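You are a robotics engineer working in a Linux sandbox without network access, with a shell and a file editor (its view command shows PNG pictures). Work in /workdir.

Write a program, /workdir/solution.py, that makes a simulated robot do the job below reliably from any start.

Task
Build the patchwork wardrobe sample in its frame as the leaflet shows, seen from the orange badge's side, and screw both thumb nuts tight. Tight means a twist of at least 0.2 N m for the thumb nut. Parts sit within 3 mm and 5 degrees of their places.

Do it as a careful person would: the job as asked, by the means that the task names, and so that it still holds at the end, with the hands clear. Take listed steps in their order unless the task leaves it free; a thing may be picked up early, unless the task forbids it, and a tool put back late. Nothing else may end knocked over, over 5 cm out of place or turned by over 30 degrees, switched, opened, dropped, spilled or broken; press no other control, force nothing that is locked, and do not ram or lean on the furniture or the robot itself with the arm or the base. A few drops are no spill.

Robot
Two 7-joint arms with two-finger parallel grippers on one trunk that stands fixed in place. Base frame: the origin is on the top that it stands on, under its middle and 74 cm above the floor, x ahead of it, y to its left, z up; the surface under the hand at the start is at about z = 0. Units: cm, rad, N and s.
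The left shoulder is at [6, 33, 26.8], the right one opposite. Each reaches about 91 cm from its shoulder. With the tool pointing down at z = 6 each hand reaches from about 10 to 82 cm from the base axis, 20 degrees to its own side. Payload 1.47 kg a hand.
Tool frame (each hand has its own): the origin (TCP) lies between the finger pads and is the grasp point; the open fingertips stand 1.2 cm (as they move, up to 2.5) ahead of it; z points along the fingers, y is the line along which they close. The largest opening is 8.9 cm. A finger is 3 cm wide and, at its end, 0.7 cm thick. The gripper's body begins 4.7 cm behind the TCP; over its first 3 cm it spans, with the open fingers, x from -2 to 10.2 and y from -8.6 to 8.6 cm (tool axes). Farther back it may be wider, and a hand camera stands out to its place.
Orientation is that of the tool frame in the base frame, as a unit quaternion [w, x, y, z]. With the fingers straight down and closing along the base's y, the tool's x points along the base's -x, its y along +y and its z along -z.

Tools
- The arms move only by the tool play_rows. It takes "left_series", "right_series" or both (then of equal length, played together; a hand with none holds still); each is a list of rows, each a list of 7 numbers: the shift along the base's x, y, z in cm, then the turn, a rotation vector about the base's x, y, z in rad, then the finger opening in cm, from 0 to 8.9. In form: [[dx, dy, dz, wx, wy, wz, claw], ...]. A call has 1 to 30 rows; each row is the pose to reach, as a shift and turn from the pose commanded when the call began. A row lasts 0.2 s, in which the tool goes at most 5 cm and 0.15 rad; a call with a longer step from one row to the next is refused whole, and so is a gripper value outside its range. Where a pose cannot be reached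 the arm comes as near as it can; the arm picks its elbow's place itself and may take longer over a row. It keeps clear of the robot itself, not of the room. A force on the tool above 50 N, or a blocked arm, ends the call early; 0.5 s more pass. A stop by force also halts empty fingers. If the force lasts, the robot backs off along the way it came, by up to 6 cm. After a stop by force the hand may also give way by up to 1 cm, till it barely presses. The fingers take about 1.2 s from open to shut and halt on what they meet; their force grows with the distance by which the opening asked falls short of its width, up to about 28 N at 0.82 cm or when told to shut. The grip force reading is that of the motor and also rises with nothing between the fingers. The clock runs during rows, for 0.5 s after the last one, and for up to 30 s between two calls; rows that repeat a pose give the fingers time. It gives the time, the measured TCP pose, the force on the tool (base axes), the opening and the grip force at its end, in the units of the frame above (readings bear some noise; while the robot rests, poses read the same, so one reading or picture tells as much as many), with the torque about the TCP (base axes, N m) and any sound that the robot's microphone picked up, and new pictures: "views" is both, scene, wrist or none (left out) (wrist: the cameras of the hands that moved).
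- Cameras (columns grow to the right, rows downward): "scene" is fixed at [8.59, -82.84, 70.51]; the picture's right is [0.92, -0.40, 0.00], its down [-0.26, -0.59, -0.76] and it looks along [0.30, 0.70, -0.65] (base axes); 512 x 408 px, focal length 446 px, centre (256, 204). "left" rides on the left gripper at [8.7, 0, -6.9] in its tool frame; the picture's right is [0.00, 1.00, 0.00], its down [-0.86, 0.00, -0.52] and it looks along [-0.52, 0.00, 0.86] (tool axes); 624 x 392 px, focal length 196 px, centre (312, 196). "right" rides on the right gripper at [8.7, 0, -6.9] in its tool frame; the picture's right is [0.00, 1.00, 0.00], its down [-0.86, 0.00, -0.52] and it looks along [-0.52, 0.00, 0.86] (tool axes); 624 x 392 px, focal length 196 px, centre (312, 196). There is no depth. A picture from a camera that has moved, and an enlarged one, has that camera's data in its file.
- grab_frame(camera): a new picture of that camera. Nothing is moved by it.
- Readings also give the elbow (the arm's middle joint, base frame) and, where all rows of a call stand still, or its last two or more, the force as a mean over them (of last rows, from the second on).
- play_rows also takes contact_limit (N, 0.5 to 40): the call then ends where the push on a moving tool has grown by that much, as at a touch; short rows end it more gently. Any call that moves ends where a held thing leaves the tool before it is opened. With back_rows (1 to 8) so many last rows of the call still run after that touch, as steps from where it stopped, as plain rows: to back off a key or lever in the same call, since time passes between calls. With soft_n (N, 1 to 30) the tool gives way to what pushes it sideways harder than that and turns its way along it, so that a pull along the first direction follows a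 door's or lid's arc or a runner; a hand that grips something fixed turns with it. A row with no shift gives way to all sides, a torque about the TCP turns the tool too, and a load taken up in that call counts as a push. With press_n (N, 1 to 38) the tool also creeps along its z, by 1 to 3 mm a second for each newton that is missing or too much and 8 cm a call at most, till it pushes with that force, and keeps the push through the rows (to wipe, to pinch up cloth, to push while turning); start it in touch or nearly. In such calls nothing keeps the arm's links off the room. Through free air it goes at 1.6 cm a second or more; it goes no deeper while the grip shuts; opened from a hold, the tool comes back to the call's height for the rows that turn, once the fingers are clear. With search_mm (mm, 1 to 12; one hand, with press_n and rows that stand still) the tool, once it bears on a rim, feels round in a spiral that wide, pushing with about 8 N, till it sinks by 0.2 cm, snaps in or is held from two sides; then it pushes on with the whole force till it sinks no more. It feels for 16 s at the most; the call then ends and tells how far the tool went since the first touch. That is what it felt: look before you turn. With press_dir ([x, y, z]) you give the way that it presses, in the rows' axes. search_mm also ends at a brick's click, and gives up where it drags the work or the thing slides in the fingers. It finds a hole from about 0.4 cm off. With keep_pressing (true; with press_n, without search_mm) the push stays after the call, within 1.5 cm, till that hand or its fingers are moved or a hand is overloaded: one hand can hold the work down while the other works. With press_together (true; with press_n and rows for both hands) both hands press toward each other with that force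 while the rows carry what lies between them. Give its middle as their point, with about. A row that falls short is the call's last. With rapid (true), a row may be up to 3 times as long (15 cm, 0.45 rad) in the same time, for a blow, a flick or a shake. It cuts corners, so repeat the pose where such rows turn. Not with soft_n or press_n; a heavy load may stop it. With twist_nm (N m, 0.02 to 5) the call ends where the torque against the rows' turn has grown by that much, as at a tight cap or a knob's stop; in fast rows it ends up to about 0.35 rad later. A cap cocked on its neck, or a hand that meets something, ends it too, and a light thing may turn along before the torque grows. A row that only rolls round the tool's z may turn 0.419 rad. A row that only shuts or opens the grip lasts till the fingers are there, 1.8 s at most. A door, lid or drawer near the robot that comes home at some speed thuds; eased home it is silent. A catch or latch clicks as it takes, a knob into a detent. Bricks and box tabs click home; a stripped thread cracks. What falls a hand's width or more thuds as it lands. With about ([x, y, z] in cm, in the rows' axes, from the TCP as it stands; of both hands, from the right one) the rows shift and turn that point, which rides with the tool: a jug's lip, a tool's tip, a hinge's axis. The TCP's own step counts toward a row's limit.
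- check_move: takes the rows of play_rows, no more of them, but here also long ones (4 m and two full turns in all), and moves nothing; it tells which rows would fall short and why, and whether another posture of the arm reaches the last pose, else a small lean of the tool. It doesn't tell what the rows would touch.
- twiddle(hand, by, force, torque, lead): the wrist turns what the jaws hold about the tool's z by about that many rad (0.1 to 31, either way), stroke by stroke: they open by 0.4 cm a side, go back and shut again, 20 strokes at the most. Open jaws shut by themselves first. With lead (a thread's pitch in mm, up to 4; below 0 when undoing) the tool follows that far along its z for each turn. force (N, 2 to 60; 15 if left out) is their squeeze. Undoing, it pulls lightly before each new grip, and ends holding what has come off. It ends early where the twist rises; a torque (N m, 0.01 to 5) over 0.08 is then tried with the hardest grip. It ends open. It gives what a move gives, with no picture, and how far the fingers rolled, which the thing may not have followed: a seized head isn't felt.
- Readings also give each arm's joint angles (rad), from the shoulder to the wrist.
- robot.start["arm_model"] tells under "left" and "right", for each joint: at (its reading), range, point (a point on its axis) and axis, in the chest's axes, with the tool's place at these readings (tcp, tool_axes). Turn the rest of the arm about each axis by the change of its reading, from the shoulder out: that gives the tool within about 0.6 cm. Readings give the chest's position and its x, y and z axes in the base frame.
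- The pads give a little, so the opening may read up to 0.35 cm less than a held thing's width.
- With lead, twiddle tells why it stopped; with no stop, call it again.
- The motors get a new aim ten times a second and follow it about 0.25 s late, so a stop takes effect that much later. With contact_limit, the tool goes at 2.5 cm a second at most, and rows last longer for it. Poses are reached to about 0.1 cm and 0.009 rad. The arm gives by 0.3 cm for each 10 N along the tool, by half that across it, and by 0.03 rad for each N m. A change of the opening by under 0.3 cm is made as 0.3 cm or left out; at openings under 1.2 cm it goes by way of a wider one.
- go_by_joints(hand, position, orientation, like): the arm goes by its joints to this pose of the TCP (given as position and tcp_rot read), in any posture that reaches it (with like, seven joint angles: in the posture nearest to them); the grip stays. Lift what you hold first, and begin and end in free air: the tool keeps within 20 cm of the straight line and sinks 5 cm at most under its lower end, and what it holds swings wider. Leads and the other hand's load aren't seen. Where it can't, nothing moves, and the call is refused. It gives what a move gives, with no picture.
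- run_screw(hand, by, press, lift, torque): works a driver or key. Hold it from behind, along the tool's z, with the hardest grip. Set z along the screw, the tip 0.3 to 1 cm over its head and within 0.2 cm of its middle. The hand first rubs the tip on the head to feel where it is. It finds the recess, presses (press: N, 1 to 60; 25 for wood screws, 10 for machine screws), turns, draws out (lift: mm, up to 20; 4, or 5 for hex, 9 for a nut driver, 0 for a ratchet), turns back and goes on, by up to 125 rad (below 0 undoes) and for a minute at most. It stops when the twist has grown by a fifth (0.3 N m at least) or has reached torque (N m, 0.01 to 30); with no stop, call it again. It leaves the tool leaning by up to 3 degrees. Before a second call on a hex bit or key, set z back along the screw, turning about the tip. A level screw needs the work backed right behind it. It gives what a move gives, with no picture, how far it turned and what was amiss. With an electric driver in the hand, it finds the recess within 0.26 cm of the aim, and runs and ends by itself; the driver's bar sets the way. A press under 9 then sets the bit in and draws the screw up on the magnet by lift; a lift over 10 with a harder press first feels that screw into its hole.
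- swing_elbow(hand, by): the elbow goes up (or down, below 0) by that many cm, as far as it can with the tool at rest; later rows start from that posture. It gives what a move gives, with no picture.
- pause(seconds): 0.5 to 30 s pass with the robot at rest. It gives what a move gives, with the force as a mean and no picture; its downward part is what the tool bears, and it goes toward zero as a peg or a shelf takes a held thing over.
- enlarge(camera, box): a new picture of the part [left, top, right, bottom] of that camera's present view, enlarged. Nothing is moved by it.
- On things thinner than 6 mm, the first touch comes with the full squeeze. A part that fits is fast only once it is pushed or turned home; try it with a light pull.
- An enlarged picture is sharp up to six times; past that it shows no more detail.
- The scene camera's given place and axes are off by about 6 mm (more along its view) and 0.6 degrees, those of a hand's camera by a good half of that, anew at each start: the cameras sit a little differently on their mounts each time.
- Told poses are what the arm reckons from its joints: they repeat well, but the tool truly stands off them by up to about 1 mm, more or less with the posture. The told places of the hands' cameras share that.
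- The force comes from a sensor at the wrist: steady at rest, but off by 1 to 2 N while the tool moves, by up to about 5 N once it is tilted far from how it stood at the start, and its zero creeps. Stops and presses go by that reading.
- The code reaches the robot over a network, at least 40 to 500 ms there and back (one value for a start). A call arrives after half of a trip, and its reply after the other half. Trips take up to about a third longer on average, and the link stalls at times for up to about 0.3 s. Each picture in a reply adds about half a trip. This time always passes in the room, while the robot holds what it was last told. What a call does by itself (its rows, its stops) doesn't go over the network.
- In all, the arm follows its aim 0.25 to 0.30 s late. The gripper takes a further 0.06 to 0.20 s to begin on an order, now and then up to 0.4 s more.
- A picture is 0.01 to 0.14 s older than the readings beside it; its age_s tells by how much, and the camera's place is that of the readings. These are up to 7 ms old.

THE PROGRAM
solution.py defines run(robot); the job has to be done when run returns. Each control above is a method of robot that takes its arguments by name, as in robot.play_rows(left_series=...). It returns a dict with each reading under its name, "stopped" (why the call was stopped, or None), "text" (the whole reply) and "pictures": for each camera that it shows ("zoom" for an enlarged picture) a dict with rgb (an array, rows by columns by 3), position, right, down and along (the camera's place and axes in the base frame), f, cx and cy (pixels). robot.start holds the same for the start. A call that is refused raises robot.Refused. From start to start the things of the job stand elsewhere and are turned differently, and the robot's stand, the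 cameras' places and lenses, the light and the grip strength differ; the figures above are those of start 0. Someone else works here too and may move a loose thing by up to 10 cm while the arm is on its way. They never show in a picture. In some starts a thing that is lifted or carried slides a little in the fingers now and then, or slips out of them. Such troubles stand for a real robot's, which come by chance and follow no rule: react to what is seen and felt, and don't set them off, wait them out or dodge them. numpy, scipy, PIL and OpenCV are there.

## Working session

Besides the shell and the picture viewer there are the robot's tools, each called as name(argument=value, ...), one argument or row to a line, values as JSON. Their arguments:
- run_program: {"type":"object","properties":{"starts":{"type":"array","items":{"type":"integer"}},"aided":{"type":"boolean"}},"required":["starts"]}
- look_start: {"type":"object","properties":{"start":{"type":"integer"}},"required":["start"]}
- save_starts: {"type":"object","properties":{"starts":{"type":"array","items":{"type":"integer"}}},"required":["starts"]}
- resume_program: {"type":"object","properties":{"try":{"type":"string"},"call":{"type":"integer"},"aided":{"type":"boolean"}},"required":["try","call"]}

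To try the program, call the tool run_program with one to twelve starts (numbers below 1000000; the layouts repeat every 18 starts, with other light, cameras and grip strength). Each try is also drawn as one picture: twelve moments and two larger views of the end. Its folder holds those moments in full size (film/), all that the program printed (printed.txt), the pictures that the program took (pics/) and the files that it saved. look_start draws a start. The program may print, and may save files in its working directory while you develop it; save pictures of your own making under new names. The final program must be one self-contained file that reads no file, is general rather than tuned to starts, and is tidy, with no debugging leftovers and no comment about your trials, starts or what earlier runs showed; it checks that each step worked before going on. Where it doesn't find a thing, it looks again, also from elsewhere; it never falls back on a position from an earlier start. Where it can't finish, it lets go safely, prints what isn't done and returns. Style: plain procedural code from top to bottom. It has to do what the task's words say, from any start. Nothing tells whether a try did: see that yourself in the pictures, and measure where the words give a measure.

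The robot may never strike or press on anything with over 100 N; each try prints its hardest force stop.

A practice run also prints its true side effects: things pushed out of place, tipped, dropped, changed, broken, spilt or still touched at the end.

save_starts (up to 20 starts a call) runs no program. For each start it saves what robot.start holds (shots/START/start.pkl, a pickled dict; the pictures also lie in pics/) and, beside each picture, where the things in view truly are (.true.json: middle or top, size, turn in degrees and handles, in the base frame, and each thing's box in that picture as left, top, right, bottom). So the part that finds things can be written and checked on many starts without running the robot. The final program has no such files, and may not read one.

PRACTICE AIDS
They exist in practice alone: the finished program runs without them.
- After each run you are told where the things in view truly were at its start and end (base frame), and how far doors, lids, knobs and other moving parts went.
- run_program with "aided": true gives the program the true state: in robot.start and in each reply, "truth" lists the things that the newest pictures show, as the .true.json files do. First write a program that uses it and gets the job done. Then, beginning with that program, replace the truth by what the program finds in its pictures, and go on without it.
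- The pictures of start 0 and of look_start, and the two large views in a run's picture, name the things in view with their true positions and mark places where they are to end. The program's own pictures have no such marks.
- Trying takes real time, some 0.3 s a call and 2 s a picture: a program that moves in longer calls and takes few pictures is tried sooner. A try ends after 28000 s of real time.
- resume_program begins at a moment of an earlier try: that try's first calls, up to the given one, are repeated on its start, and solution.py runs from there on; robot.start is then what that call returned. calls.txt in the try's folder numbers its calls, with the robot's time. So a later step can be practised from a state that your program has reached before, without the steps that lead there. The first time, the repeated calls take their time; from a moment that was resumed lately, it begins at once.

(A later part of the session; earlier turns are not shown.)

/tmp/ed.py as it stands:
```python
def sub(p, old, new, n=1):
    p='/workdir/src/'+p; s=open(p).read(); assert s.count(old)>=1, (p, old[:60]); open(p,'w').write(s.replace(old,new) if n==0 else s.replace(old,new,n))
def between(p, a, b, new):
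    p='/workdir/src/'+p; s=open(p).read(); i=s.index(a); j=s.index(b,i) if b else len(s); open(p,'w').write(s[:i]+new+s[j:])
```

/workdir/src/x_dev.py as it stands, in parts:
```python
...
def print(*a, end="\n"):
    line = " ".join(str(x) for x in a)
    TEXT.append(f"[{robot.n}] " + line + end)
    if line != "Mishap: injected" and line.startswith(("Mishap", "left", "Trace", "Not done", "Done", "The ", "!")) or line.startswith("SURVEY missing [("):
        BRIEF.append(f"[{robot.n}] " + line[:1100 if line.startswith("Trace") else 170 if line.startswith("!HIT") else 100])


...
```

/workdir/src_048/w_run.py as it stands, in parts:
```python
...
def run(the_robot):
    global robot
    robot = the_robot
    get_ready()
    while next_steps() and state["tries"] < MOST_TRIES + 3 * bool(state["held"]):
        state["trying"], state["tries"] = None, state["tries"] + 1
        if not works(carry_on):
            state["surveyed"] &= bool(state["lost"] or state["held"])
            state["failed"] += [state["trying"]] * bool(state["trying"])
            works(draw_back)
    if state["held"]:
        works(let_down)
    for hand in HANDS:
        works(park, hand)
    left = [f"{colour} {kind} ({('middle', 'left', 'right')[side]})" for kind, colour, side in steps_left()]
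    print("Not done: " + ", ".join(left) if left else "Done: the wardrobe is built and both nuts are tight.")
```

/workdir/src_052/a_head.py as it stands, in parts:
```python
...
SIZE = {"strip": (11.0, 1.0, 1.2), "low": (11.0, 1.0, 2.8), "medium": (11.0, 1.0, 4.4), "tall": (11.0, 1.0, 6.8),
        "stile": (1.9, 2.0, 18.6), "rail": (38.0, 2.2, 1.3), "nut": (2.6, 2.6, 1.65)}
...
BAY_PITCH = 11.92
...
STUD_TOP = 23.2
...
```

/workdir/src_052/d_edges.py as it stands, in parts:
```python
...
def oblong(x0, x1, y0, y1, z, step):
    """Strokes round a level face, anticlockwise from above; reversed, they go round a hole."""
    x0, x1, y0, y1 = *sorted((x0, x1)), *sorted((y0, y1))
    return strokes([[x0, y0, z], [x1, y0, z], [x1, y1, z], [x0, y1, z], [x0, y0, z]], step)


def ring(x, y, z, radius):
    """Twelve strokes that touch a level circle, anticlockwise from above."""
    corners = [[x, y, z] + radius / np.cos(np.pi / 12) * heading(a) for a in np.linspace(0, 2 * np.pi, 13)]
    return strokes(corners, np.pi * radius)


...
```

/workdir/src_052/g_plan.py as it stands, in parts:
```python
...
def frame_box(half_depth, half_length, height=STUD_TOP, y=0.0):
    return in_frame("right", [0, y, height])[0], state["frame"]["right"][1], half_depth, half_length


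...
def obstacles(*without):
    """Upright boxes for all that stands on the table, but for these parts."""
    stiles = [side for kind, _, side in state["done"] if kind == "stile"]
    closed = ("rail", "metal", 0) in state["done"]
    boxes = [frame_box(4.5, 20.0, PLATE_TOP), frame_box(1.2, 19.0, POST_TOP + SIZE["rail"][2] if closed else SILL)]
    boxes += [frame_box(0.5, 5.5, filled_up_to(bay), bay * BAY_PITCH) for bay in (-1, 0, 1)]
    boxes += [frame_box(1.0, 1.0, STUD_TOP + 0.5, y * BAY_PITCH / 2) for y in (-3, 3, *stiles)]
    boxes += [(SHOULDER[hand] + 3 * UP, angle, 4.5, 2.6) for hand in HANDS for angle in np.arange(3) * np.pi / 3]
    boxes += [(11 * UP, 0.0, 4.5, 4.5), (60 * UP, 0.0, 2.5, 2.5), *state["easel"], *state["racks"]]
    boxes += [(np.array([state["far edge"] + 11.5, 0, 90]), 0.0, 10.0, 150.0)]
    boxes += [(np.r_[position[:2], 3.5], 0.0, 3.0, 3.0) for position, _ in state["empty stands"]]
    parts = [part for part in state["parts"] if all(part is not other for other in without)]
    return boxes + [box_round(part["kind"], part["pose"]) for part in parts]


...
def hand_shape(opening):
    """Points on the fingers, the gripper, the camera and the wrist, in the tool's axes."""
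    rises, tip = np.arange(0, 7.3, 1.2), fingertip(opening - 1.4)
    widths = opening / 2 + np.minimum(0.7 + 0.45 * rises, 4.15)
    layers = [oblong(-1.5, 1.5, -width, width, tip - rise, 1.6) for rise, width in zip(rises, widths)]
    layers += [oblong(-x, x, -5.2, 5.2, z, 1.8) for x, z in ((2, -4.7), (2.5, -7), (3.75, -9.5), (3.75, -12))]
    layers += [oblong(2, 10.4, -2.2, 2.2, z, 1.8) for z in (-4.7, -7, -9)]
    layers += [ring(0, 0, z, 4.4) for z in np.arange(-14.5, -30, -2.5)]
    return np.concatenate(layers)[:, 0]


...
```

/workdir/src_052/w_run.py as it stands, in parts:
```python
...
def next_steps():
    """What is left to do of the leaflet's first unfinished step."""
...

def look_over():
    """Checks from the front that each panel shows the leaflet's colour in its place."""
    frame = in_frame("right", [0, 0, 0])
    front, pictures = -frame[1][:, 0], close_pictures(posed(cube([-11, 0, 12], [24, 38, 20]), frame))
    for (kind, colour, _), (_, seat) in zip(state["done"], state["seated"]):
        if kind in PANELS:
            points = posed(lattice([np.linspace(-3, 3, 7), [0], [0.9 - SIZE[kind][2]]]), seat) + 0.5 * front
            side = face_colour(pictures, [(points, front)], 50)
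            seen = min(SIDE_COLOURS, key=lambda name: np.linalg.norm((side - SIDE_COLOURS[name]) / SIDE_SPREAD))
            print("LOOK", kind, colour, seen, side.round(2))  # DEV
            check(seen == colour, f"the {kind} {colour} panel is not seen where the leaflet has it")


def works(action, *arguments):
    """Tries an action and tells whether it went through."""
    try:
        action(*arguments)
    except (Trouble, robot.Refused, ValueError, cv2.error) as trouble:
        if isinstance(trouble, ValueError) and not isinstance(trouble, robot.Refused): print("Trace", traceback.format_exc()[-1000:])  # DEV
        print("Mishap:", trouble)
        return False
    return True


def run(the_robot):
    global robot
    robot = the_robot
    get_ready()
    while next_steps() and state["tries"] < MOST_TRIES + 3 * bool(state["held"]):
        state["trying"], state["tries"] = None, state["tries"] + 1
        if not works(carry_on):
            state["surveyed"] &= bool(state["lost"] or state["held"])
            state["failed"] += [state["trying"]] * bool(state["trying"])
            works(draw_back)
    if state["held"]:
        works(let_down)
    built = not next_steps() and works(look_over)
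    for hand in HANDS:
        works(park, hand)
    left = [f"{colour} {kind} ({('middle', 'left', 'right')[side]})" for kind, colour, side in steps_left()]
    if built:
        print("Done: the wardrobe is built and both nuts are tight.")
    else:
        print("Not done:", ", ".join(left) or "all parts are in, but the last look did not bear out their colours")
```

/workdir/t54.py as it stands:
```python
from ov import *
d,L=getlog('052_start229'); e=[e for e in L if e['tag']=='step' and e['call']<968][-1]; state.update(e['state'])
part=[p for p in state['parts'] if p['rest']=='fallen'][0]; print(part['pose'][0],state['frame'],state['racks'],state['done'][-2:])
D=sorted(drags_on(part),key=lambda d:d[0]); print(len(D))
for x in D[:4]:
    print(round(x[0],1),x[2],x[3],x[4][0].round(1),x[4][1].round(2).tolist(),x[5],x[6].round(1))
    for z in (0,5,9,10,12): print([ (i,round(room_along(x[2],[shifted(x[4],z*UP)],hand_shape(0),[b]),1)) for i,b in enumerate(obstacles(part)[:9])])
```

```bash
cd /workdir && cat src/h_handle.py src/i_build.py
```

```text
# ---------------------------------------------------------------- picking up and putting down

def measure_part(hand, part, turned):
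    """Sets a part's pose by what the hovering hand sees of it; tells whether it shows where it should."""
    def outline(figures, picture):
        return placed(shape, figures[:3], figures[3])

    kind, shape, (position, axes) = part["kind"], part_top(part["kind"]), part["pose"]
    length, width, height = SIZE[kind]
    if part["rest"] == "fallen":
        pictures = zoom_pictures(hand, corners_of(kind, part["pose"], 1.0))
        pose, share = fit_pose(pictures, kind, part["pose"], [0.3, 0.3, 0.05], 0.02)
        print("PART fallen", kind, (pose[0] - position).round(2), turn_vector(pose[1] @ axes.T).round(2), round(share, 2))  # DEV
        if share > 0.45:
            part["pose"] = pose
        return share > 0.3
    box = cube([0, 0, -height / 2 * (kind in BARS)], [min(length, 15) + 2, width + 2, height * (kind in BARS)])
    pictures = zoom_pictures(hand, posed(box, part["pose"]))
    if kind == "stile":
        guesses = [(STAND_FLOOR + height, "stand", quarter) for quarter in (0, np.pi / 2)]
    else:
        guesses = [(top, rest, 0) for _, top, rest in resting_ways(kind)]
    angle = np.arctan2(axes[1, 0], axes[0, 0]) + turned
    fits = [(*fit_outline(pictures, outline, [*position[:2], top, angle + quarter], [1, 1, 0.05, 0.1],
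                          [(leeway, 0.25), *FINE], kind == "nut"), top, rest)
            for (top, rest, quarter), leeway in product(guesses, (0.8, 0.3))]
    figures, share, top, rest = max(fits, key=lambda fit: fit[1] + 0.25 * (fit[3] == part["rest"]))
    print("PART", kind, (figures - [*position, angle]).round(2), np.round([f[1] for f in fits], 2), rest)  # DEV
    if share > 0.6:
        part.update(pose=(np.r_[figures[:2], top], turn((figures[3] - turned) * UP)), rest=rest)
    return share > (0.45 if np.linalg.norm(figures[:2] - position[:2]) < 0.15 else 0.6)


def aim_at(plan):
    """Comes down over the plan's part, measuring it on the way; tells whether the plan still fits.

    From close by, a fallen part may be hidden by what it lies against.
    """
    hand, part, before = plan["hand"], plan["part"], pick_pose(plan)
    state["claw"][hand] = plan["opening"]
    travel(hand, backed(before, HOVER))
    for gap, may_be_hidden in ((2.0, False), (1.0, part["rest"] == "fallen")):
        if not (measure_part(hand, part, plan["turned"]) or may_be_hidden):
            state["lost"] = part, before[0]
            state["missed"].append((part["kind"], part["pose"]))
            raise Trouble(f"the {part['kind']} is not where it was seen")
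        if np.linalg.norm(turn_vector(pick_pose(plan)[1] @ before[1].T)) > 0.3:
            return False
        stopped = move(hand, *backed(pick_pose(plan), gap + plan["depth"]), contact_limit=8.0)
        check(not stopped, f"the hand met something on its way to the {part['kind']}")
    return True


def holds_part():
    held = state["held"]
    return abs(finger_gap(held["hand"]) - held["width"]) < 0.4


def check_grip():
    check(holds_part(), f"the {state['held']['part']['kind']} is not in the fingers")


def forget(part):
    state["parts"] = [other for other in state["parts"] if other is not part]


def pick_up(plan):
    """Takes the part and lifts it; notes how it should sit in the hand."""
    hand, part, kind, pick = plan["hand"], plan["part"], plan["part"]["kind"], pick_pose(plan)
    part["failed grips"] = part.get("failed grips", 0) + 1
    check(descend(hand, pick, 6.0)[0] < 0.3, f"the fingers did not get down to the {kind}")
    set_claw(hand, 0.0)
    state["held"], state["lost"] = dict(plan, pose=inverse(plan["holding"])), (part, pick[0])
    print("  gap", finger_gap(hand), plan["width"])  # DEV
    if finger_gap(hand) < 0.4:
        state["missed"].append((kind, part["pose"]))
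    check_grip()
    forget(part)
    part["failed grips"] = 0
    if kind in ("strip", "stile"):
        other_width = sum(sorted(SIZE[kind])[:2]) - plan["width"]
        if abs(finger_gap(hand) - other_width) < 0.4 * abs(plan["width"] - other_width):
            quarter = turn(np.pi / 2 * np.eye(3)[np.argmax(SIZE[kind])])
            state["parts"].append(noted(part, with_axes(kind, part["pose"], part["pose"][1] @ quarter)))
            state["lost"] = None
            let_go(HOVER)
            raise Trouble(f"the {kind} lies on another side than it seemed")
    if part["rest"] == "stand":
        state["empty stands"].append(part["pose"])
    lifted = shifted(pick, 3.5 * UP)
    stopped = play(hand, straight([state["aim"][hand], lifted], 0.9) + straight([lifted, backed(pick, HOVER)], 2.5))
    check(not stopped, f"the {kind} did not come up: {stopped}")


def descend(hand, pose, limit, beyond=0.0):
    """Feels its way down to a pose, slowly at the end; gives how far above it the tool stopped, and if by a touch."""
    near = shifted(pose, 0.5 * UP)
    poses = straight([state["aim"][hand], near], 0.5, 0.03) + straight([near, shifted(pose, -beyond * UP)], 0.13)
    stopped = play(hand, poses + poses[-1:], contact_limit=limit)
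    print("  down", round(measured(hand)[0][2] - pose[0][2], 2), (measured(hand)[0] - pose[0])[:2].round(2), state["reply"][hand + "_wrist_force"], stopped and stopped[:70])  # DEV
    return measured(hand)[0][2] - pose[0][2], bool(stopped)


def pictures_of_held(poses):
    """Enlarged pictures of the held part, with the tool in each of the poses."""
    held, pictures = state["held"], []
    hand, kind = held["hand"], held["part"]["kind"]
    length, width, height = SIZE[kind]
    boxes = [cube([0, 0, -height / 2 - 0.3], [min(length, 14) + 1, width + 1, height + 2])]
    if kind == "stile":
        boxes = [cube([0, 0, -0.8], [3, 3, 4.6]), cube([0, 0, -16], [3.5, 3, 10])]
    for pose in poses:
        stopped = move(hand, *pose) if np.linalg.norm(pose[0] - state["aim"][hand][0]) > 0.3 else None
        check(not stopped, f"the {kind} was stopped on its way: {stopped}")
        check_grip()
        pictures += [dict(picture, tool=measured(hand)) for box in boxes
                     for picture in zoom_pictures(hand, posed(box, compose(measured(hand), held["pose"])))]
    return pictures


def measure_held(poses):
    """Finds how the part sits between the fingers, where it may have slid or tipped; tells if it shows clearly."""
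    def sitting(figures):
        return compose((figures[:3] + tip, turn(figures[3:])), shifted(held["pose"], -tip))

    def outline(figures, picture):
        return posed(shape, compose(picture["tool"], sitting(figures)))

    def fit(slide, pitch, leeway):
        return fit_outline(pictures, outline, [0, 0, slide, 0, pitch, 0],
                           [0.4, 0.15, 0.06 * leeway, 0.008, 0.01 * leeway, 0.008], [(0.4, 0.25), *FINE], kind == "nut")

    held, tip = state["held"], 2.0 * UP
    kind, pictures = held["part"]["kind"], pictures_of_held(poses)
    shape = part_in_hand(kind)
    figures, share = fit(0, 0, 1)
    first = share  # DEV
    if share < 0.9:
        depth, tilt = FINGERTIP - held["pose"][0][2], 0.035 if kind == "stile" else 0.11
        fits = [fit(slide, step * tilt, 5) for slide in np.arange(depth - GRIP_DEPTH[kind], depth - 0.2, 0.45)
                for step in range(-3, 4)]
        figures, share = max([(figures, share + 0.1), *fits], key=lambda found: found[1])
    print("HELD", kind, figures.round(3), round(first, 2), round(share, 2))  # DEV
    if share > 0.7:
        held["pose"] = sitting(figures)
    return share > 0.7


def tool_for(pose):
    """The tool's pose that brings the held part to this pose."""
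    return compose(pose, inverse(state["held"]["pose"]))


def carry(pose):
    """Takes the held part high over everything, until the tool is in this pose."""
    travel(state["held"]["hand"], pose, carrying_height(state["held"]))
    check_grip()


def can_carry(*poses):
    hand = state["held"]["hand"]
    return can_follow(hand, route(hand, state["aim"][hand], poses[0], carrying_height(state["held"])) + list(poses))


def let_go(rise):
    """Opens the fingers and draws them back."""
    held, state["held"] = state["held"], None
    set_claw(held["hand"], held["opening"])
    move(held["hand"], *backed(state["aim"][held["hand"]], rise))


def lower_onto_table(poses):
    """Sets the held part down in the first of the poses that the hand gets to; gives that pose.

    A part that has tipped in the fingers touches early, and is levelled by a firmer push.
    """
    held = state["held"]
    pose = next((pose for pose in islice(places_to_put(held, poses), 200)
                 if can_carry(tool_for(shifted(pose, HOVER * UP)), tool_for(pose))), None)
    check(pose, f"there is no room to put the {held['part']['kind']} down")
    state["trying"] = held["hand"], tool_for(pose)
    carry(tool_for(shifted(pose, HOVER * UP)))
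    if held["by_top"] and abs(held["holding"][1][0, 2]) < 0.1:
        measure_held([state["aim"][held["hand"]]])
    move(held["hand"], *tool_for(shifted(pose, 4 * UP)), contact_limit=6.0)
    left, _ = descend(held["hand"], tool_for(pose), 4.0, 0.3)
    if 0.5 < left < 4.5:
        left, _ = descend(held["hand"], tool_for(pose), 14.0)
    check(left < 1.0, "the way down to the table is blocked")
    check_grip()
    let_go(HOVER)
    return pose


def put_down(plan):
    """Stands the held part upright on a handy spot."""
    pose = lower_onto_table(chain(handy_poses(plan["part"], plan["step"]), free_poses(plan["part"], np.eye(3))))
    state["parts"].append(dict(plan["part"], pose=pose, rest="table"))
    state["lost"] = None


# ---------------------------------------------------------------- building

LOWEST_IN_BAY = 11.0    # below this height of the TCP the camera would meet the stile
NUT_RUN = 37.0          # how far a nut turns from the top of its stud down to the rail
DIP = 0.17              # the tilt with which a bar's first end enters its groove


def measure_frame(hand, shape, box):
    """How far a piece of the frame, given in the frame's axes, is from where it is expected; and how well it shows."""
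    def outline(figures, picture):
        return posed(shape, frame) + [*figures, 0]

    frame = in_frame(hand, [0, 0, 0])
    pictures = zoom_pictures(hand, posed(box, frame))
    figures, share = fit_outline(pictures, outline, [0, 0], [0.3, 0.3], [(0.4, 0.1), (0.1, 0.07), (0, 0.07)])
    print("FRAME", figures.round(2), round(share, 2))  # DEV
    return np.r_[figures, 0], share


def upright_shift(hand, number):
    """How far the top of a post (-3, 3) or stile (-1, 1) stands from where it is expected."""
    top = np.array([0, number * BAY_PITCH / 2, STILE_TOP])
    shape = post_top(np.sign(number)) if abs(number) == 3 else part_top("stile") + top
    shift, share = measure_frame(hand, shape, cube(top, [3, 3, 1]))
    check(share > 0.5, "the top of an upright is not seen where it belongs")
    return shift


def camera_side(hand, seat):
    """1 if the camera stands out to the frame's left when a part is in this seat, -1 if to its right."""
    return round(seat[1][:, 0] @ heading(state["frame"][hand][1] + np.pi / 2))


def true_seat(plan):
    """Measures the held part and, from just beside the frame, where its seat really is."""
    hand, seat, (kind, _, bay) = plan["hand"], plan["seat"], plan["step"]
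    poses = before_seat(plan, seat)
    check(measure_held(poses) or measure_held(poses), f"the {kind} is not seen clearly in the hand")
    if kind == "stile":
        shift, share = measure_frame(hand, frame_base(), cube([0, bay * BAY_PITCH / 2, SILL], [4, 5, 0]))
    elif kind == "nut":
        top = np.array([0, 1.5 * BAY_PITCH * bay, STUD_TOP])
        shift, share = measure_frame(hand, ring(*top, 0.21), cube(top, [2, 2, 2]))
    else:
        shift, share = upright_shift(hand, 2 * bay + camera_side(hand, seat)), 1.0
    return shifted(seat, shift * (share > 0.45))


def feel_in(find_seat, rise, step):
    """Lowers the held part from this high onto its seat; where it misses, measures again and tries round about."""
    hand, kind = state["held"]["hand"], state["held"]["part"]["kind"]
    near, far = ([step * size * heading(angle) for angle in np.arange(count) * 2 * np.pi / count]
                 for size, count in ((1, 6), (1.8, 10)))
    for shifts in ([0], [0, *near[::2]], [0, *near[1::2]], far[::2], far[1::2]):
        seat = find_seat()
        for shift in shifts:
            settle(hand, tool_for(shifted(seat, shift + rise * UP)))
            above = state["aim"][hand]
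            touched = play(hand, straight([above, shifted(above, -(rise + 0.6) * UP)], 0.2), contact_limit=5.0)
            left = measured(hand)[0][2] - tool_for(seat)[0][2]
            print("  feel", np.round(shift, 2), round(left, 2), state["reply"][hand + "_wrist_force"], bool(touched))  # DEV
            check_grip()
            if touched and abs(left) < 0.35:
                return
            move(hand, *above)
        move(hand, *shifted(above, 2 * UP))
    raise Trouble(f"the {kind} did not go home")


def slide_in(seat):
    """Dips a bar's end under the camera into its groove, pushes it home there, levels the bar and slides it down.

    Tells whether the bar was felt to stand on its seat; the lowest ones glide the last of the way by themselves.
    """
    def dipped(gap, height, tilt):
        axes = seat[1] @ turn([0, tilt, 0])
        return tool_for((web - gap * along + height * UP - axes @ corner, axes))

    hand, kind = state["held"]["hand"], state["held"]["part"]["kind"]
    along, corner = seat[1][:, 0], np.array([SIZE[kind][0] / 2, 0, -SIZE[kind][2]])
    web = seat[0] * [1, 1, 0] + 5.56 * along
    home = tool_for(seat)
    short = max(LOWEST_IN_BAY - home[0][2], 0)
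    move(hand, *dipped(0.2, STUD_TOP + 0.3, DIP))
    check_grip()
    dip = (straight([state["aim"][hand], dipped(0.2, 21.0, DIP)], 0.5)
           + straight([dipped(0.2, 21.0, DIP), dipped(0.2, 19.9, DIP)], 0.2))
    level = straight([dip[-1], dipped(-0.04, 19.9, 0.07), dipped(-0.07, 19.9, 0), dipped(0.06, 19.3, 0)], 0.2, 0.02)
    stopped = play(hand, dip, contact_limit=5.0) or play(hand, level, contact_limit=15.0)
    print("  level", state["reply"][hand + "_wrist_force"], stopped)  # DEV
    check(not stopped, f"the {kind} did not enter its grooves")
    left, _ = descend(hand, shifted(home, short * UP), 8.0, 0 if short else 0.25)
    check(left < 0.9, f"the {kind} stuck on its way down")
    return not short and abs(left) < 0.15 and holds_part()


def tighten(hand, seat):
    """Lets go of the nut on its stud, takes it anew and runs it down until the wrist feels it tight."""
    centre, opening = compose(measured(hand), state["held"]["pose"])[0], state["held"]["opening"]
    let_go(0)
    grip, rolled, stopped = np.r_[centre[:2], seat[0][2] + FINGERTIP - GRIP_DEPTH["nut"]], 0.0, None
    while rolled < 2 * NUT_RUN and not stopped:
        settle(hand, (grip - 0.1 * min(rolled, NUT_RUN) / (2 * np.pi) * UP, eased_wrist(hand, 0.8)))
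        state["reply"] = robot.twiddle(hand=hand, by=13.0, force=15.0, torque=0.3, lead=1.0)
        state["aim"][hand], state["claw"][hand] = measured(hand), opening
        rolled, stopped = rolled + state["reply"]["fingers rolled"], state["reply"]["stopped"]
        print("  twiddle", stopped and stopped[-20:], measured(hand)[0], round(rolled, 1), state["reply"][hand + "_joint angles"], state["reply"][hand + "_elbow"])  # DEV
    move(hand, *backed(state["aim"][hand], HOVER))
    move(hand, state["aim"][hand][0], eased_wrist(hand, 0.8))
    check("torque asked for" in (stopped or "") and rolled > NUT_RUN / 2, "the nut did not come tight on the rail")


def is_seated(hand, kind, seat):
    """Looks from the front whether a bar's top edges lie as low as they should."""
    def outline(figures, picture):
        return posed(edges, shifted(seat, figures[0] * UP))

    edges = np.concatenate([strokes([[-1.2, y, 0], [4, y, 0]], 0.5) for y in (BEVEL - 0.5, 0.5 - BEVEL)])
    position, axes = state["aim"][hand]
    above = np.r_[position[:2], max(position[2], 28.0)]
    beside = np.r_[compose(seat, grip_on(kind)["holding"])[0][:2], 28.0] - 10 * heading(state["frame"][hand][1])
    play(hand, straight([(position, axes), (above, axes), (beside, seat[1] @ pointing_down(0))], 2.5))
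    pictures = zoom_pictures(hand, posed(cube([1.4, 0, 0], [6.2, 3, 1]), seat))
    (rise,), share = fit_outline(pictures, outline, [0], [0.3], [(0.15, 0.15), (0, 0.15)])
    print("SEATED", round(rise, 2), round(share, 2))  # DEV
    return share > 0.6 and abs(rise) < 0.5


def press_down(hand, kind, seat):
    """Pushes a bar that may have stuck in its grooves down with the shut fingers."""
    position, axes = compose(seat, backed((0.8 * heading(0), pointing_down(0)), FINGERTIP))
    state["claw"][hand] = 0.0
    move(hand, np.r_[state["aim"][hand][0][:2], 32.0])
    move(hand, np.r_[position[:2], 32.0], axes)
    descend(hand, (np.r_[position[:2], max(position[2], LOWEST_IN_BAY)], axes), 12.0, 0.2)
    move(hand, np.r_[position[:2], 32.0])
    state["claw"][hand] = grip_on(kind)["opening"]


def set_in(plan):
    """Brings the held part into its seat in the frame."""
    hand, seat, (kind, _, bay) = plan["hand"], plan["seat"], plan["step"]
    carry(before_seat(plan, seat)[0])
    if kind == "nut":
        feel_in(lambda: true_seat(plan), 1.2, 0.11)
        tighten(hand, seat)
    elif kind == "stile":
        feel_in(lambda: true_seat(plan), 2.7, 0.13)
        let_go(HOVER)
        upright_shift(hand, bay)
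    elif kind == "rail":
        feel_in(lambda: true_seat(plan), STUD_TOP - POST_TOP + 0.4, 0.13)
        let_go(HOVER)
    else:
        seat = true_seat(plan)
        try:
            felt = slide_in(seat)
        except Trouble:
            felt = False
            if holds_part():
                raise
        let_go(max(28.0 - state["aim"][hand][0][2], 0))
        if not (felt or is_seated(hand, kind, seat)):
            press_down(hand, kind, seat)
            check(is_seated(hand, kind, seat), f"the {kind} is not in its seat")
    state["done"].append(plan["step"])
    state["seated"].append((kind, seat))
    state.update(lost=None, failed=[], tries=0)
```

```bash
cd /workdir && ls runs/053_start519/film | head -20; python3 -c "
from PIL import Image
import glob
f=sorted(glob.glob('runs/053_start519/film/*'))
print(f[3]); im=Image.open([x for x in f if x.endswith('png')][3]); print(im.size)
"; cat start0/pics/000_scene.json; python3 - <<'E'
from PIL import Image
im=Image.open('/workdir/start0/pics/000_scene.png'); print(im.size)
E
```

```text
00_0s.png
01_59s.png
02_160s.png
03_257s.png
04_401s.png
05_630s.png
06_976s.png
07_1210s.png
08_1490s.png
09_1833s.png
10_2546s.png
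11_2865s.png
runs/053_start519/film/03_257s.png
(640, 400)
{"position": [8.59, -82.84, 70.51], "right": [0.9179, -0.3969, 0.0], "down": [-0.2572, -0.5947, -0.7617], "along": [0.3023, 0.6991, -0.648], "f": 446.3, "cx": 256.0, "cy": 204.0, "age_s": 0.033}(512, 408)
```

```bash
cd /workdir && python3 -c "
from PIL import Image
im=Image.open('runs/053_start519/film/03_257s.png').crop((300,0,540,340)).resize((720,1020),Image.LANCZOS); im.save('/tmp/a.png')"
```

```text
(no output)
```

View /tmp/a.png

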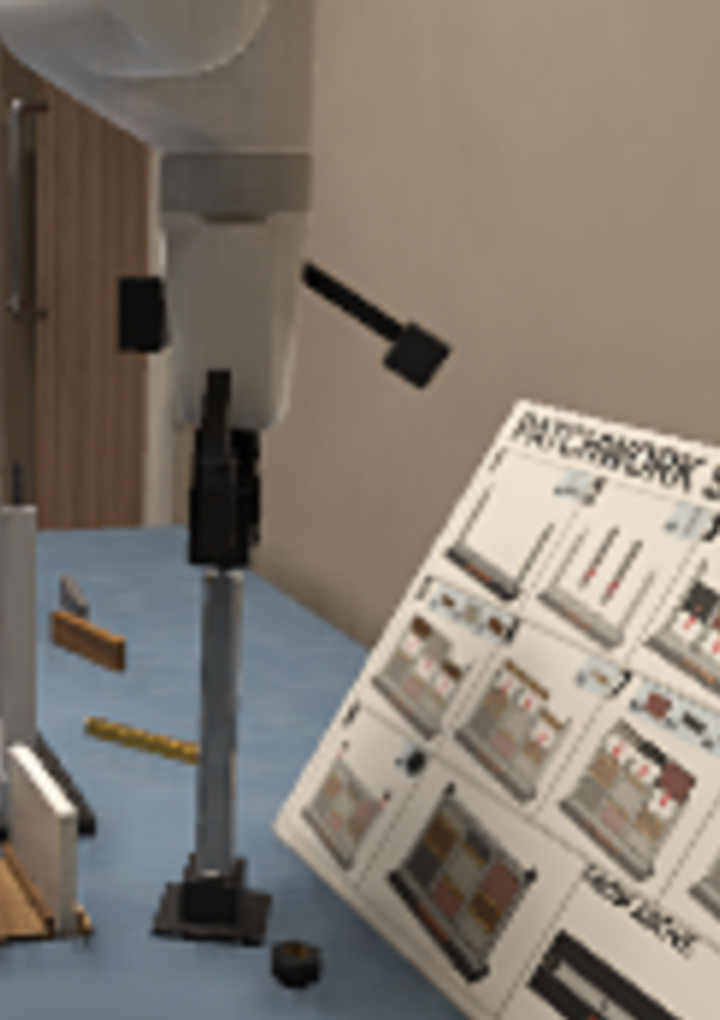

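```bash
cd /workdir && python3 - <<'E'
from ed import *
sub('g_plan.py','''    """Points on the fingers, the gripper, the camera and the wrist, in the tool's axes."""''','''    """Points on the fingers, the gripper, the camera, the block on the gripper's back and the wrist, in tool axes."""''')
sub('g_plan.py','''    layers += [ring(0, 0, z, 4.4) for z''','''    layers += [oblong(-5.8, -3.8, -2, 2, z, 1.8) for z in (-8, -10, -12.5)]
    layers += [ring(0, 0, z, 4.4) for z''')
between('w_run.py','def look_over():','def works(','')
sub('w_run.py','''    built = not next_steps() and works(look_over)
''','')
sub('w_run.py','''    if built:
        print("Done: the wardrobe is built and both nuts are tight.")
    else:
        print("Not done:", ", ".join(left) or "all parts are in, but the last look did not bear out their colours")''','''    print("Not done: " + ", ".join(left) if left else "Done: the wardrobe is built and both nuts are tight.")''')
E
tail -32 src/w_run.py; diff <(tail -22 src_048/w_run.py) <(tail -22 src/w_run.py); cat build.sh; ./build.sh src/x_dev.py; cat ov.py | head -20; python3 t54.py
```

```text
    position, axes = state["aim"][hand]
    descend(hand, (np.r_[position[:2], FINGERTIP], axes), 4.0)
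    let_go(HOVER)


def works(action, *arguments):
    """Tries an action and tells whether it went through."""
    try:
        action(*arguments)
    except (Trouble, robot.Refused, ValueError, cv2.error) as trouble:
        if isinstance(trouble, ValueError) and not isinstance(trouble, robot.Refused): print("Trace", traceback.format_exc()[-1000:])  # DEV
        print("Mishap:", trouble)
        return False
    return True


def run(the_robot):
    global robot
    robot = the_robot
    get_ready()
    while next_steps() and state["tries"] < MOST_TRIES + 3 * bool(state["held"]):
        state["trying"], state["tries"] = None, state["tries"] + 1
        if not works(carry_on):
            state["surveyed"] &= bool(state["lost"] or state["held"])
            state["failed"] += [state["trying"]] * bool(state["trying"])
            works(draw_back)
    if state["held"]:
        works(let_down)
    for hand in HANDS:
        works(park, hand)
    left = [f"{colour} {kind} ({('middle', 'left', 'right')[side]})" for kind, colour, side in steps_left()]
    print("Not done: " + ", ".join(left) if left else "Done: the wardrobe is built and both nuts are tight.")
0a1
>         if isinstance(trouble, ValueError) and not isinstance(trouble, robot.Refused): print("Trace", traceback.format_exc()[-1000:])  # DEV
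22d22
< 
#!/bin/bash
# build.sh [extra file]  : concatenates the sources
cd /workdir; cat src/[a-w]_*.py $1 > solution.py; python3 -m pyflakes solution.py 2>/dev/null; python3 -c "import ast;ast.parse(open('solution.py').read())"
from tdev import *
def getlog(run):
    d=glob.glob(f'/workdir/runs/{run}*')[0]; L=pickle.load(open(d+'/log.pkl','rb'))
    fs=sorted([f for f in glob.glob(d+'/pics/*.json') if 'true' not in f],key=lambda f:int(f.split('/')[-1].split('_')[0]))
    K=np.array([[*j['position'],*j['right'],j['cx']/50,j['cy']/50,j['f']/50] for j in (json.load(open(f)) for f in fs)]); at=0
    ps=[p for e in L for p in e.get('pictures',[])+[q for s,_ in e.get('shots',[]) for q in s]]; seen={}
    for p in sorted(ps,key=lambda p:int(p['file'].split('_')[0])):
        if p['file'] not in seen:
            e=np.abs(K-[*p['position'],*p['right'],p['cx']/50,p['cy']/50,p['f']/50]).sum(1)[at:]
            at+=int(np.flatnonzero(e<max(e.min(),0)+1e-3)[0]) if e.min()>2e-3 else int(np.flatnonzero(e<2e-3)[0]); seen[p['file']]=fs[at][:-4]+'png'; at=min(at+1,len(fs)-1)
        p['path']=seen[p['file']]
    return d,L
def withrgb(d,p): return dict(p,rgb=cv2.imread(p['path'])[...,::-1].copy())
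def firstpics(d,L):
    e=[e for e in L if e['tag']=='step'][-1]; P=e['state'].get('first pictures')
    if not P or 'path' not in P[0]: P=[e for e in L if e['tag']=='find_parts'][0]['pictures']
    return [withrgb(d,p) for p in P]
[44.04875399  0.43121657  1.25673469] {'left': (array([40.49639251, 23.90790902,  0.        ]), np.float64(0.00017762815518403252)), 'right': (array([40.48851317, 24.05377723,  0.        ]), np.float64(-2.294187517669366e-05))} [(array([38.30231182, -4.01378149,  1.4       ]), np.float64(1.5454545454545454), 5.0, np.float64(8.6)), (array([34.96202406, 54.14331436,  1.4       ]), np.float64(1.4999999999999998), 5.0, np.float64(11.0))] [('rail', 'metal', 0), ('nut', 'black', -1)]
25
13.8 right 0.0 [43.   0.8  5.6] [[0.59, -0.76, -0.25], [-0.7, -0.64, 0.3], [-0.39, 0.0, -0.92]] True [-0.1 -4.   0. ]
[(0, np.float64(2.5)), (1, np.float64(1.9)), (2, np.float64(3.6)), (3, np.float64(15.0)), (4, np.float64(26.8)), (5, np.float64(2.2)), (6, np.float64(37.2)), (7, np.float64(25.3)), (8, np.float64(13.4))]
[(0, np.float64(inf)), (1, np.float64(1.9)), (2, np.float64(3.6)), (3, np.float64(15.0)), (4, np.float64(26.8)), (5, np.float64(2.2)), (6, np.float64(37.2)), (7, np.float64(25.3)), (8, np.float64(13.4))]
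[(0, np.float64(inf)), (1, np.float64(2.1)), (2, np.float64(3.8)), (3, np.float64(15.4)), (4, np.float64(27.0)), (5, np.float64(2.2)), (6, np.float64(37.2)), (7, np.float64(25.3)), (8, np.float64(13.5))]
[(0, np.float64(inf)), (1, np.float64(2.1)), (2, np.float64(3.8)), (3, np.float64(15.6)), (4, np.float64(27.0)), (5, np.float64(2.2)), (6, np.float64(37.2)), (7, np.float64(25.4)), (8, np.float64(13.5))]
[(0, np.float64(inf)), (1, np.float64(2.1)), (2, np.float64(3.8)), (3, np.float64(15.6)), (4, np.float64(27.1)), (5, np.float64(2.2)), (6, np.float64(37.2)), (7, np.float64(25.5)), (8, np.float64(13.9))]
13.8 right 0.0 [43.5  0.2  5.3] [[0.76, 0.59, -0.25], [0.64, -0.7, 0.3], [0.0, -0.39, -0.92]] True [-0.1 -4.   0. ]
[(0, np.float64(2.4)), (1, np.float64(2.0)), (2, np.float64(3.6)), (3, np.float64(15.0)), (4, np.float64(25.6)), (5, np.float64(2.2)), (6, np.float64(35.3)), (7, np.float64(24.1)), (8, np.float64(13.4))]
[(0, np.float64(inf)), (1, np.float64(2.0)), (2, np.float64(3.6)), (3, np.float64(15.0)), (4, np.float64(25.6)), (5, np.float64(2.2)), (6, np.float64(35.3)), (7, np.float64(24.1)), (8, np.float64(13.4))]
[(0, np.float64(inf)), (1, np.float64(2.0)), (2, np.float64(3.6)), (3, np.float64(15.0)), (4, np.float64(25.6)), (5, np.float64(2.2)), (6, np.float64(35.3)), (7, np.float64(24.1)), (8, np.float64(13.4))]
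[(0, np.float64(inf)), (1, np.float64(2.0)), (2, np.float64(3.8)), (3, np.float64(15.0)), (4, np.float64(25.6)), (5, np.float64(2.2)), (6, np.float64(35.3)), (7, np.float64(24.1)), (8, np.float64(13.4))]
[(0, np.float64(inf)), (1, np.float64(2.7)), (2, np.float64(4.8)), (3, np.float64(15.3)), (4, np.float64(25.7)), (5, np.float64(2.2)), (6, np.float64(35.3)), (7, np.float64(24.1)), (8, np.float64(13.4))]
13.8 right 0.0 [43.3  0.9  5.6] [[-0.08, -1.0, 0.03], [-0.92, 0.08, 0.39], [-0.39, 0.0, -0.92]] True [-0.1 -4.   0. ]
[(0, np.float64(2.4)), (1, np.float64(1.8)), (2, np.float64(3.4)), (3, np.float64(15.3)), (4, np.float64(27.2)), (5, np.float64(1.9)), (6, np.float64(37.7)), (7, np.float64(25.8)), (8, np.float64(13.9))]
[(0, np.float64(inf)), (1, np.float64(1.8)), (2, np.float64(3.4)), (3, np.float64(15.3)), (4, np.float64(27.2)), (5, np.float64(1.9)), (6, np.float64(37.7)), (7, np.float64(25.8)), (8, np.float64(13.9))]
[(0, np.float64(inf)), (1, np.float64(2.1)), (2, np.float64(3.9)), (3, np.float64(15.4)), (4, np.float64(27.3)), (5, np.float64(2.0)), (6, np.float64(37.7)), (7, np.float64(25.8)), (8, np.float64(13.9))]
[(0, np.float64(inf)), (1, np.float64(2.1)), (2, np.float64(3.9)), (3, np.float64(15.4)), (4, np.float64(27.3)), (5, np.float64(2.3)), (6, np.float64(37.7)), (7, np.float64(25.8)), (8, np.float64(13.9))]
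[(0, np.float64(inf)), (1, np.float64(2.1)), (2, np.float64(3.9)), (3, np.float64(15.4)), (4, np.float64(27.3)), (5, np.float64(2.3)), (6, np.float64(37.7)), (7, np.float64(25.8)), (8, np.float64(13.9))]
13.8 right 0.0 [43.3  0.1  5.3] [[1.0, -0.08, 0.03], [-0.08, -0.92, 0.39], [0.0, -0.39, -0.92]] True [-0.1 -4.   0. ]
[(0, np.float64(2.8)), (1, np.float64(1.8)), (2, np.float64(3.4)), (3, np.float64(15.3)), (4, np.float64(27.2)), (5, np.float64(1.9)), (6, np.float64(37.7)), (7, np.float64(25.8)), (8, np.float64(13.9))]
[(0, np.float64(inf)), (1, np.float64(1.8)), (2, np.float64(3.4)), (3, np.float64(15.3)), (4, np.float64(27.2)), (5, np.float64(1.9)), (6, np.float64(37.7)), (7, np.float64(25.8)), (8, np.float64(13.9))]
[(0, np.float64(inf)), (1, np.float64(1.8)), (2, np.float64(3.5)), (3, np.float64(15.3)), (4, np.float64(27.2)), (5, np.float64(1.9)), (6, np.float64(37.7)), (7, np.float64(25.8)), (8, np.float64(13.9))]
[(0, np.float64(inf)), (1, np.float64(1.8)), (2, np.float64(3.7)), (3, np.float64(15.4)), (4, np.float64(27.3)), (5, np.float64(1.9)), (6, np.float64(37.7)), (7, np.float64(25.8)), (8, np.float64(13.9))]
[(0, np.float64(inf)), (1, np.float64(2.6)), (2, np.float64(4.7)), (3, np.float64(15.7)), (4, np.float64(27.4)), (5, np.float64(1.9)), (6, np.float64(37.7)), (7, np.float64(25.8)), (8, np.float64(13.9))]
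```

```bash
cd /workdir && python3 - <<'E'
from ed import *
sub('g_plan.py','''    boxes += [frame_box(1.0, 1.0, STUD_TOP + 0.5, y * BAY_PITCH / 2) for y in (-3, 3, *stiles)]''','''    half = SIZE["nut"][0] / 2 if closed else 1.0
    boxes += [frame_box(half, half, STUD_TOP + 0.5, y * BAY_PITCH / 2) for y in (-3, 3, *stiles)]''')
E
grep -n '"nut"' src/a_head.py; ./build.sh src/x_dev.py; ls -l --time-style=full-iso runs/053_start519 | head; ls -l --time-style=full-iso runs/053_start519/pics | sed -n '2p;$p'; for r in 048 052; do ls -ld --time-style=full-iso runs/${r}_*/printed.txt; done; (time python3 t40.py) > /tmp/t40.txt 2>&1; cat /tmp/t40.txt | cut -c1-200
```

```text
37:           [("rail", "metal", 0)], [("nut", "black", 1), ("nut", "black", -1)]]
39:        "stile": (1.9, 2.0, 18.6), "rail": (38.0, 2.2, 1.3), "nut": (2.6, 2.6, 1.65)}
total 1576
-rw-r--r-- 1 agent agent   29029 1970-01-01 00:00:00.000000000 +0000 calls.txt
drwxr-xr-x 2 agent agent    4096 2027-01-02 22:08:22.445791073 +0000 film
-rw-r--r-- 1 agent agent 1417193 1970-01-01 00:00:00.000000000 +0000 film.png
drwxr-xr-x 2 agent agent   36864 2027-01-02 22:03:24.131923291 +0000 pics
-rw-r--r-- 1 agent agent     553 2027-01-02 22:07:39.042484927 +0000 printed.txt
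-rw-r--r-- 1 agent agent  111693 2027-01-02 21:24:15.280743603 +0000 solution.py
-rw-r--r-- 1 agent agent    193 1970-01-01 00:00:00.000000000 +0000 000_left.json
-rw-r--r-- 1 agent agent 367707 1970-01-01 00:00:00.000000000 +0000 983_zoom.png
-rw-r--r-- 1 agent agent  100 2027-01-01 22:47:02.522244722 +0000 runs/048_start507/printed.txt
-rw-r--r-- 1 agent agent  347 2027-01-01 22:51:36.482256277 +0000 runs/048_start508/printed.txt
-rw-r--r-- 1 agent agent   53 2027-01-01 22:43:30.574235782 +0000 runs/048_start509/printed.txt
-rw-r--r-- 1 agent agent  235 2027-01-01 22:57:16.346270612 +0000 runs/048_start510/printed.txt
-rw-r--r-- 1 agent agent   53 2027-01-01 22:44:51.790239208 +0000 runs/048_start511/printed.txt
-rw-r--r-- 1 agent agent  191 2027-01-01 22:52:14.874257896 +0000 runs/048_start512/printed.txt
-rw-r--r-- 1 agent agent  357 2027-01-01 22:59:06.798275271 +0000 runs/048_start513/printed.txt
-rw-r--r-- 1 agent agent   53 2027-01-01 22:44:32.486238394 +0000 runs/048_start514/printed.txt
-rw-r--r-- 1 agent agent  731 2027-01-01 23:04:47.654289647 +0000 runs/048_start515/printed.txt
-rw-r--r-- 1 agent agent   96 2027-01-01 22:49:41.222251416 +0000 runs/048_start516/printed.txt
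-rw-r--r-- 1 agent agent 1251 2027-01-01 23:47:11.951526170 +0000 runs/048_start517/printed.txt
-rw-r--r-- 1 agent agent  352 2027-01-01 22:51:48.398256780 +0000 runs/048_start518/printed.txt
-rw-r--r-- 1 agent agent 1222 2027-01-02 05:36:59.285718691 +0000 runs/052_start220/printed.txt
-rw-r--r-- 1 agent agent 1434 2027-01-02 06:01:13.739511426 +0000 runs/052_start221/printed.txt
-rw-r--r-- 1 agent agent 1367 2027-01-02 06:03:18.975041822 +0000 runs/052_start222/printed.txt
-rw-r--r-- 1 agent agent 2188 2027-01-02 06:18:05.564090719 +0000 runs/052_start223/printed.txt
-rw-r--r-- 1 agent agent 4003 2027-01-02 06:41:21.051133689 +0000 runs/052_start224/printed.txt
-rw-r--r-- 1 agent agent 3100 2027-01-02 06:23:26.543356731 +0000 runs/052_start229/printed.txt
Still running in the background as job /tmp/bash_jobs.1000/c680393bb70c (pid 11597).
```

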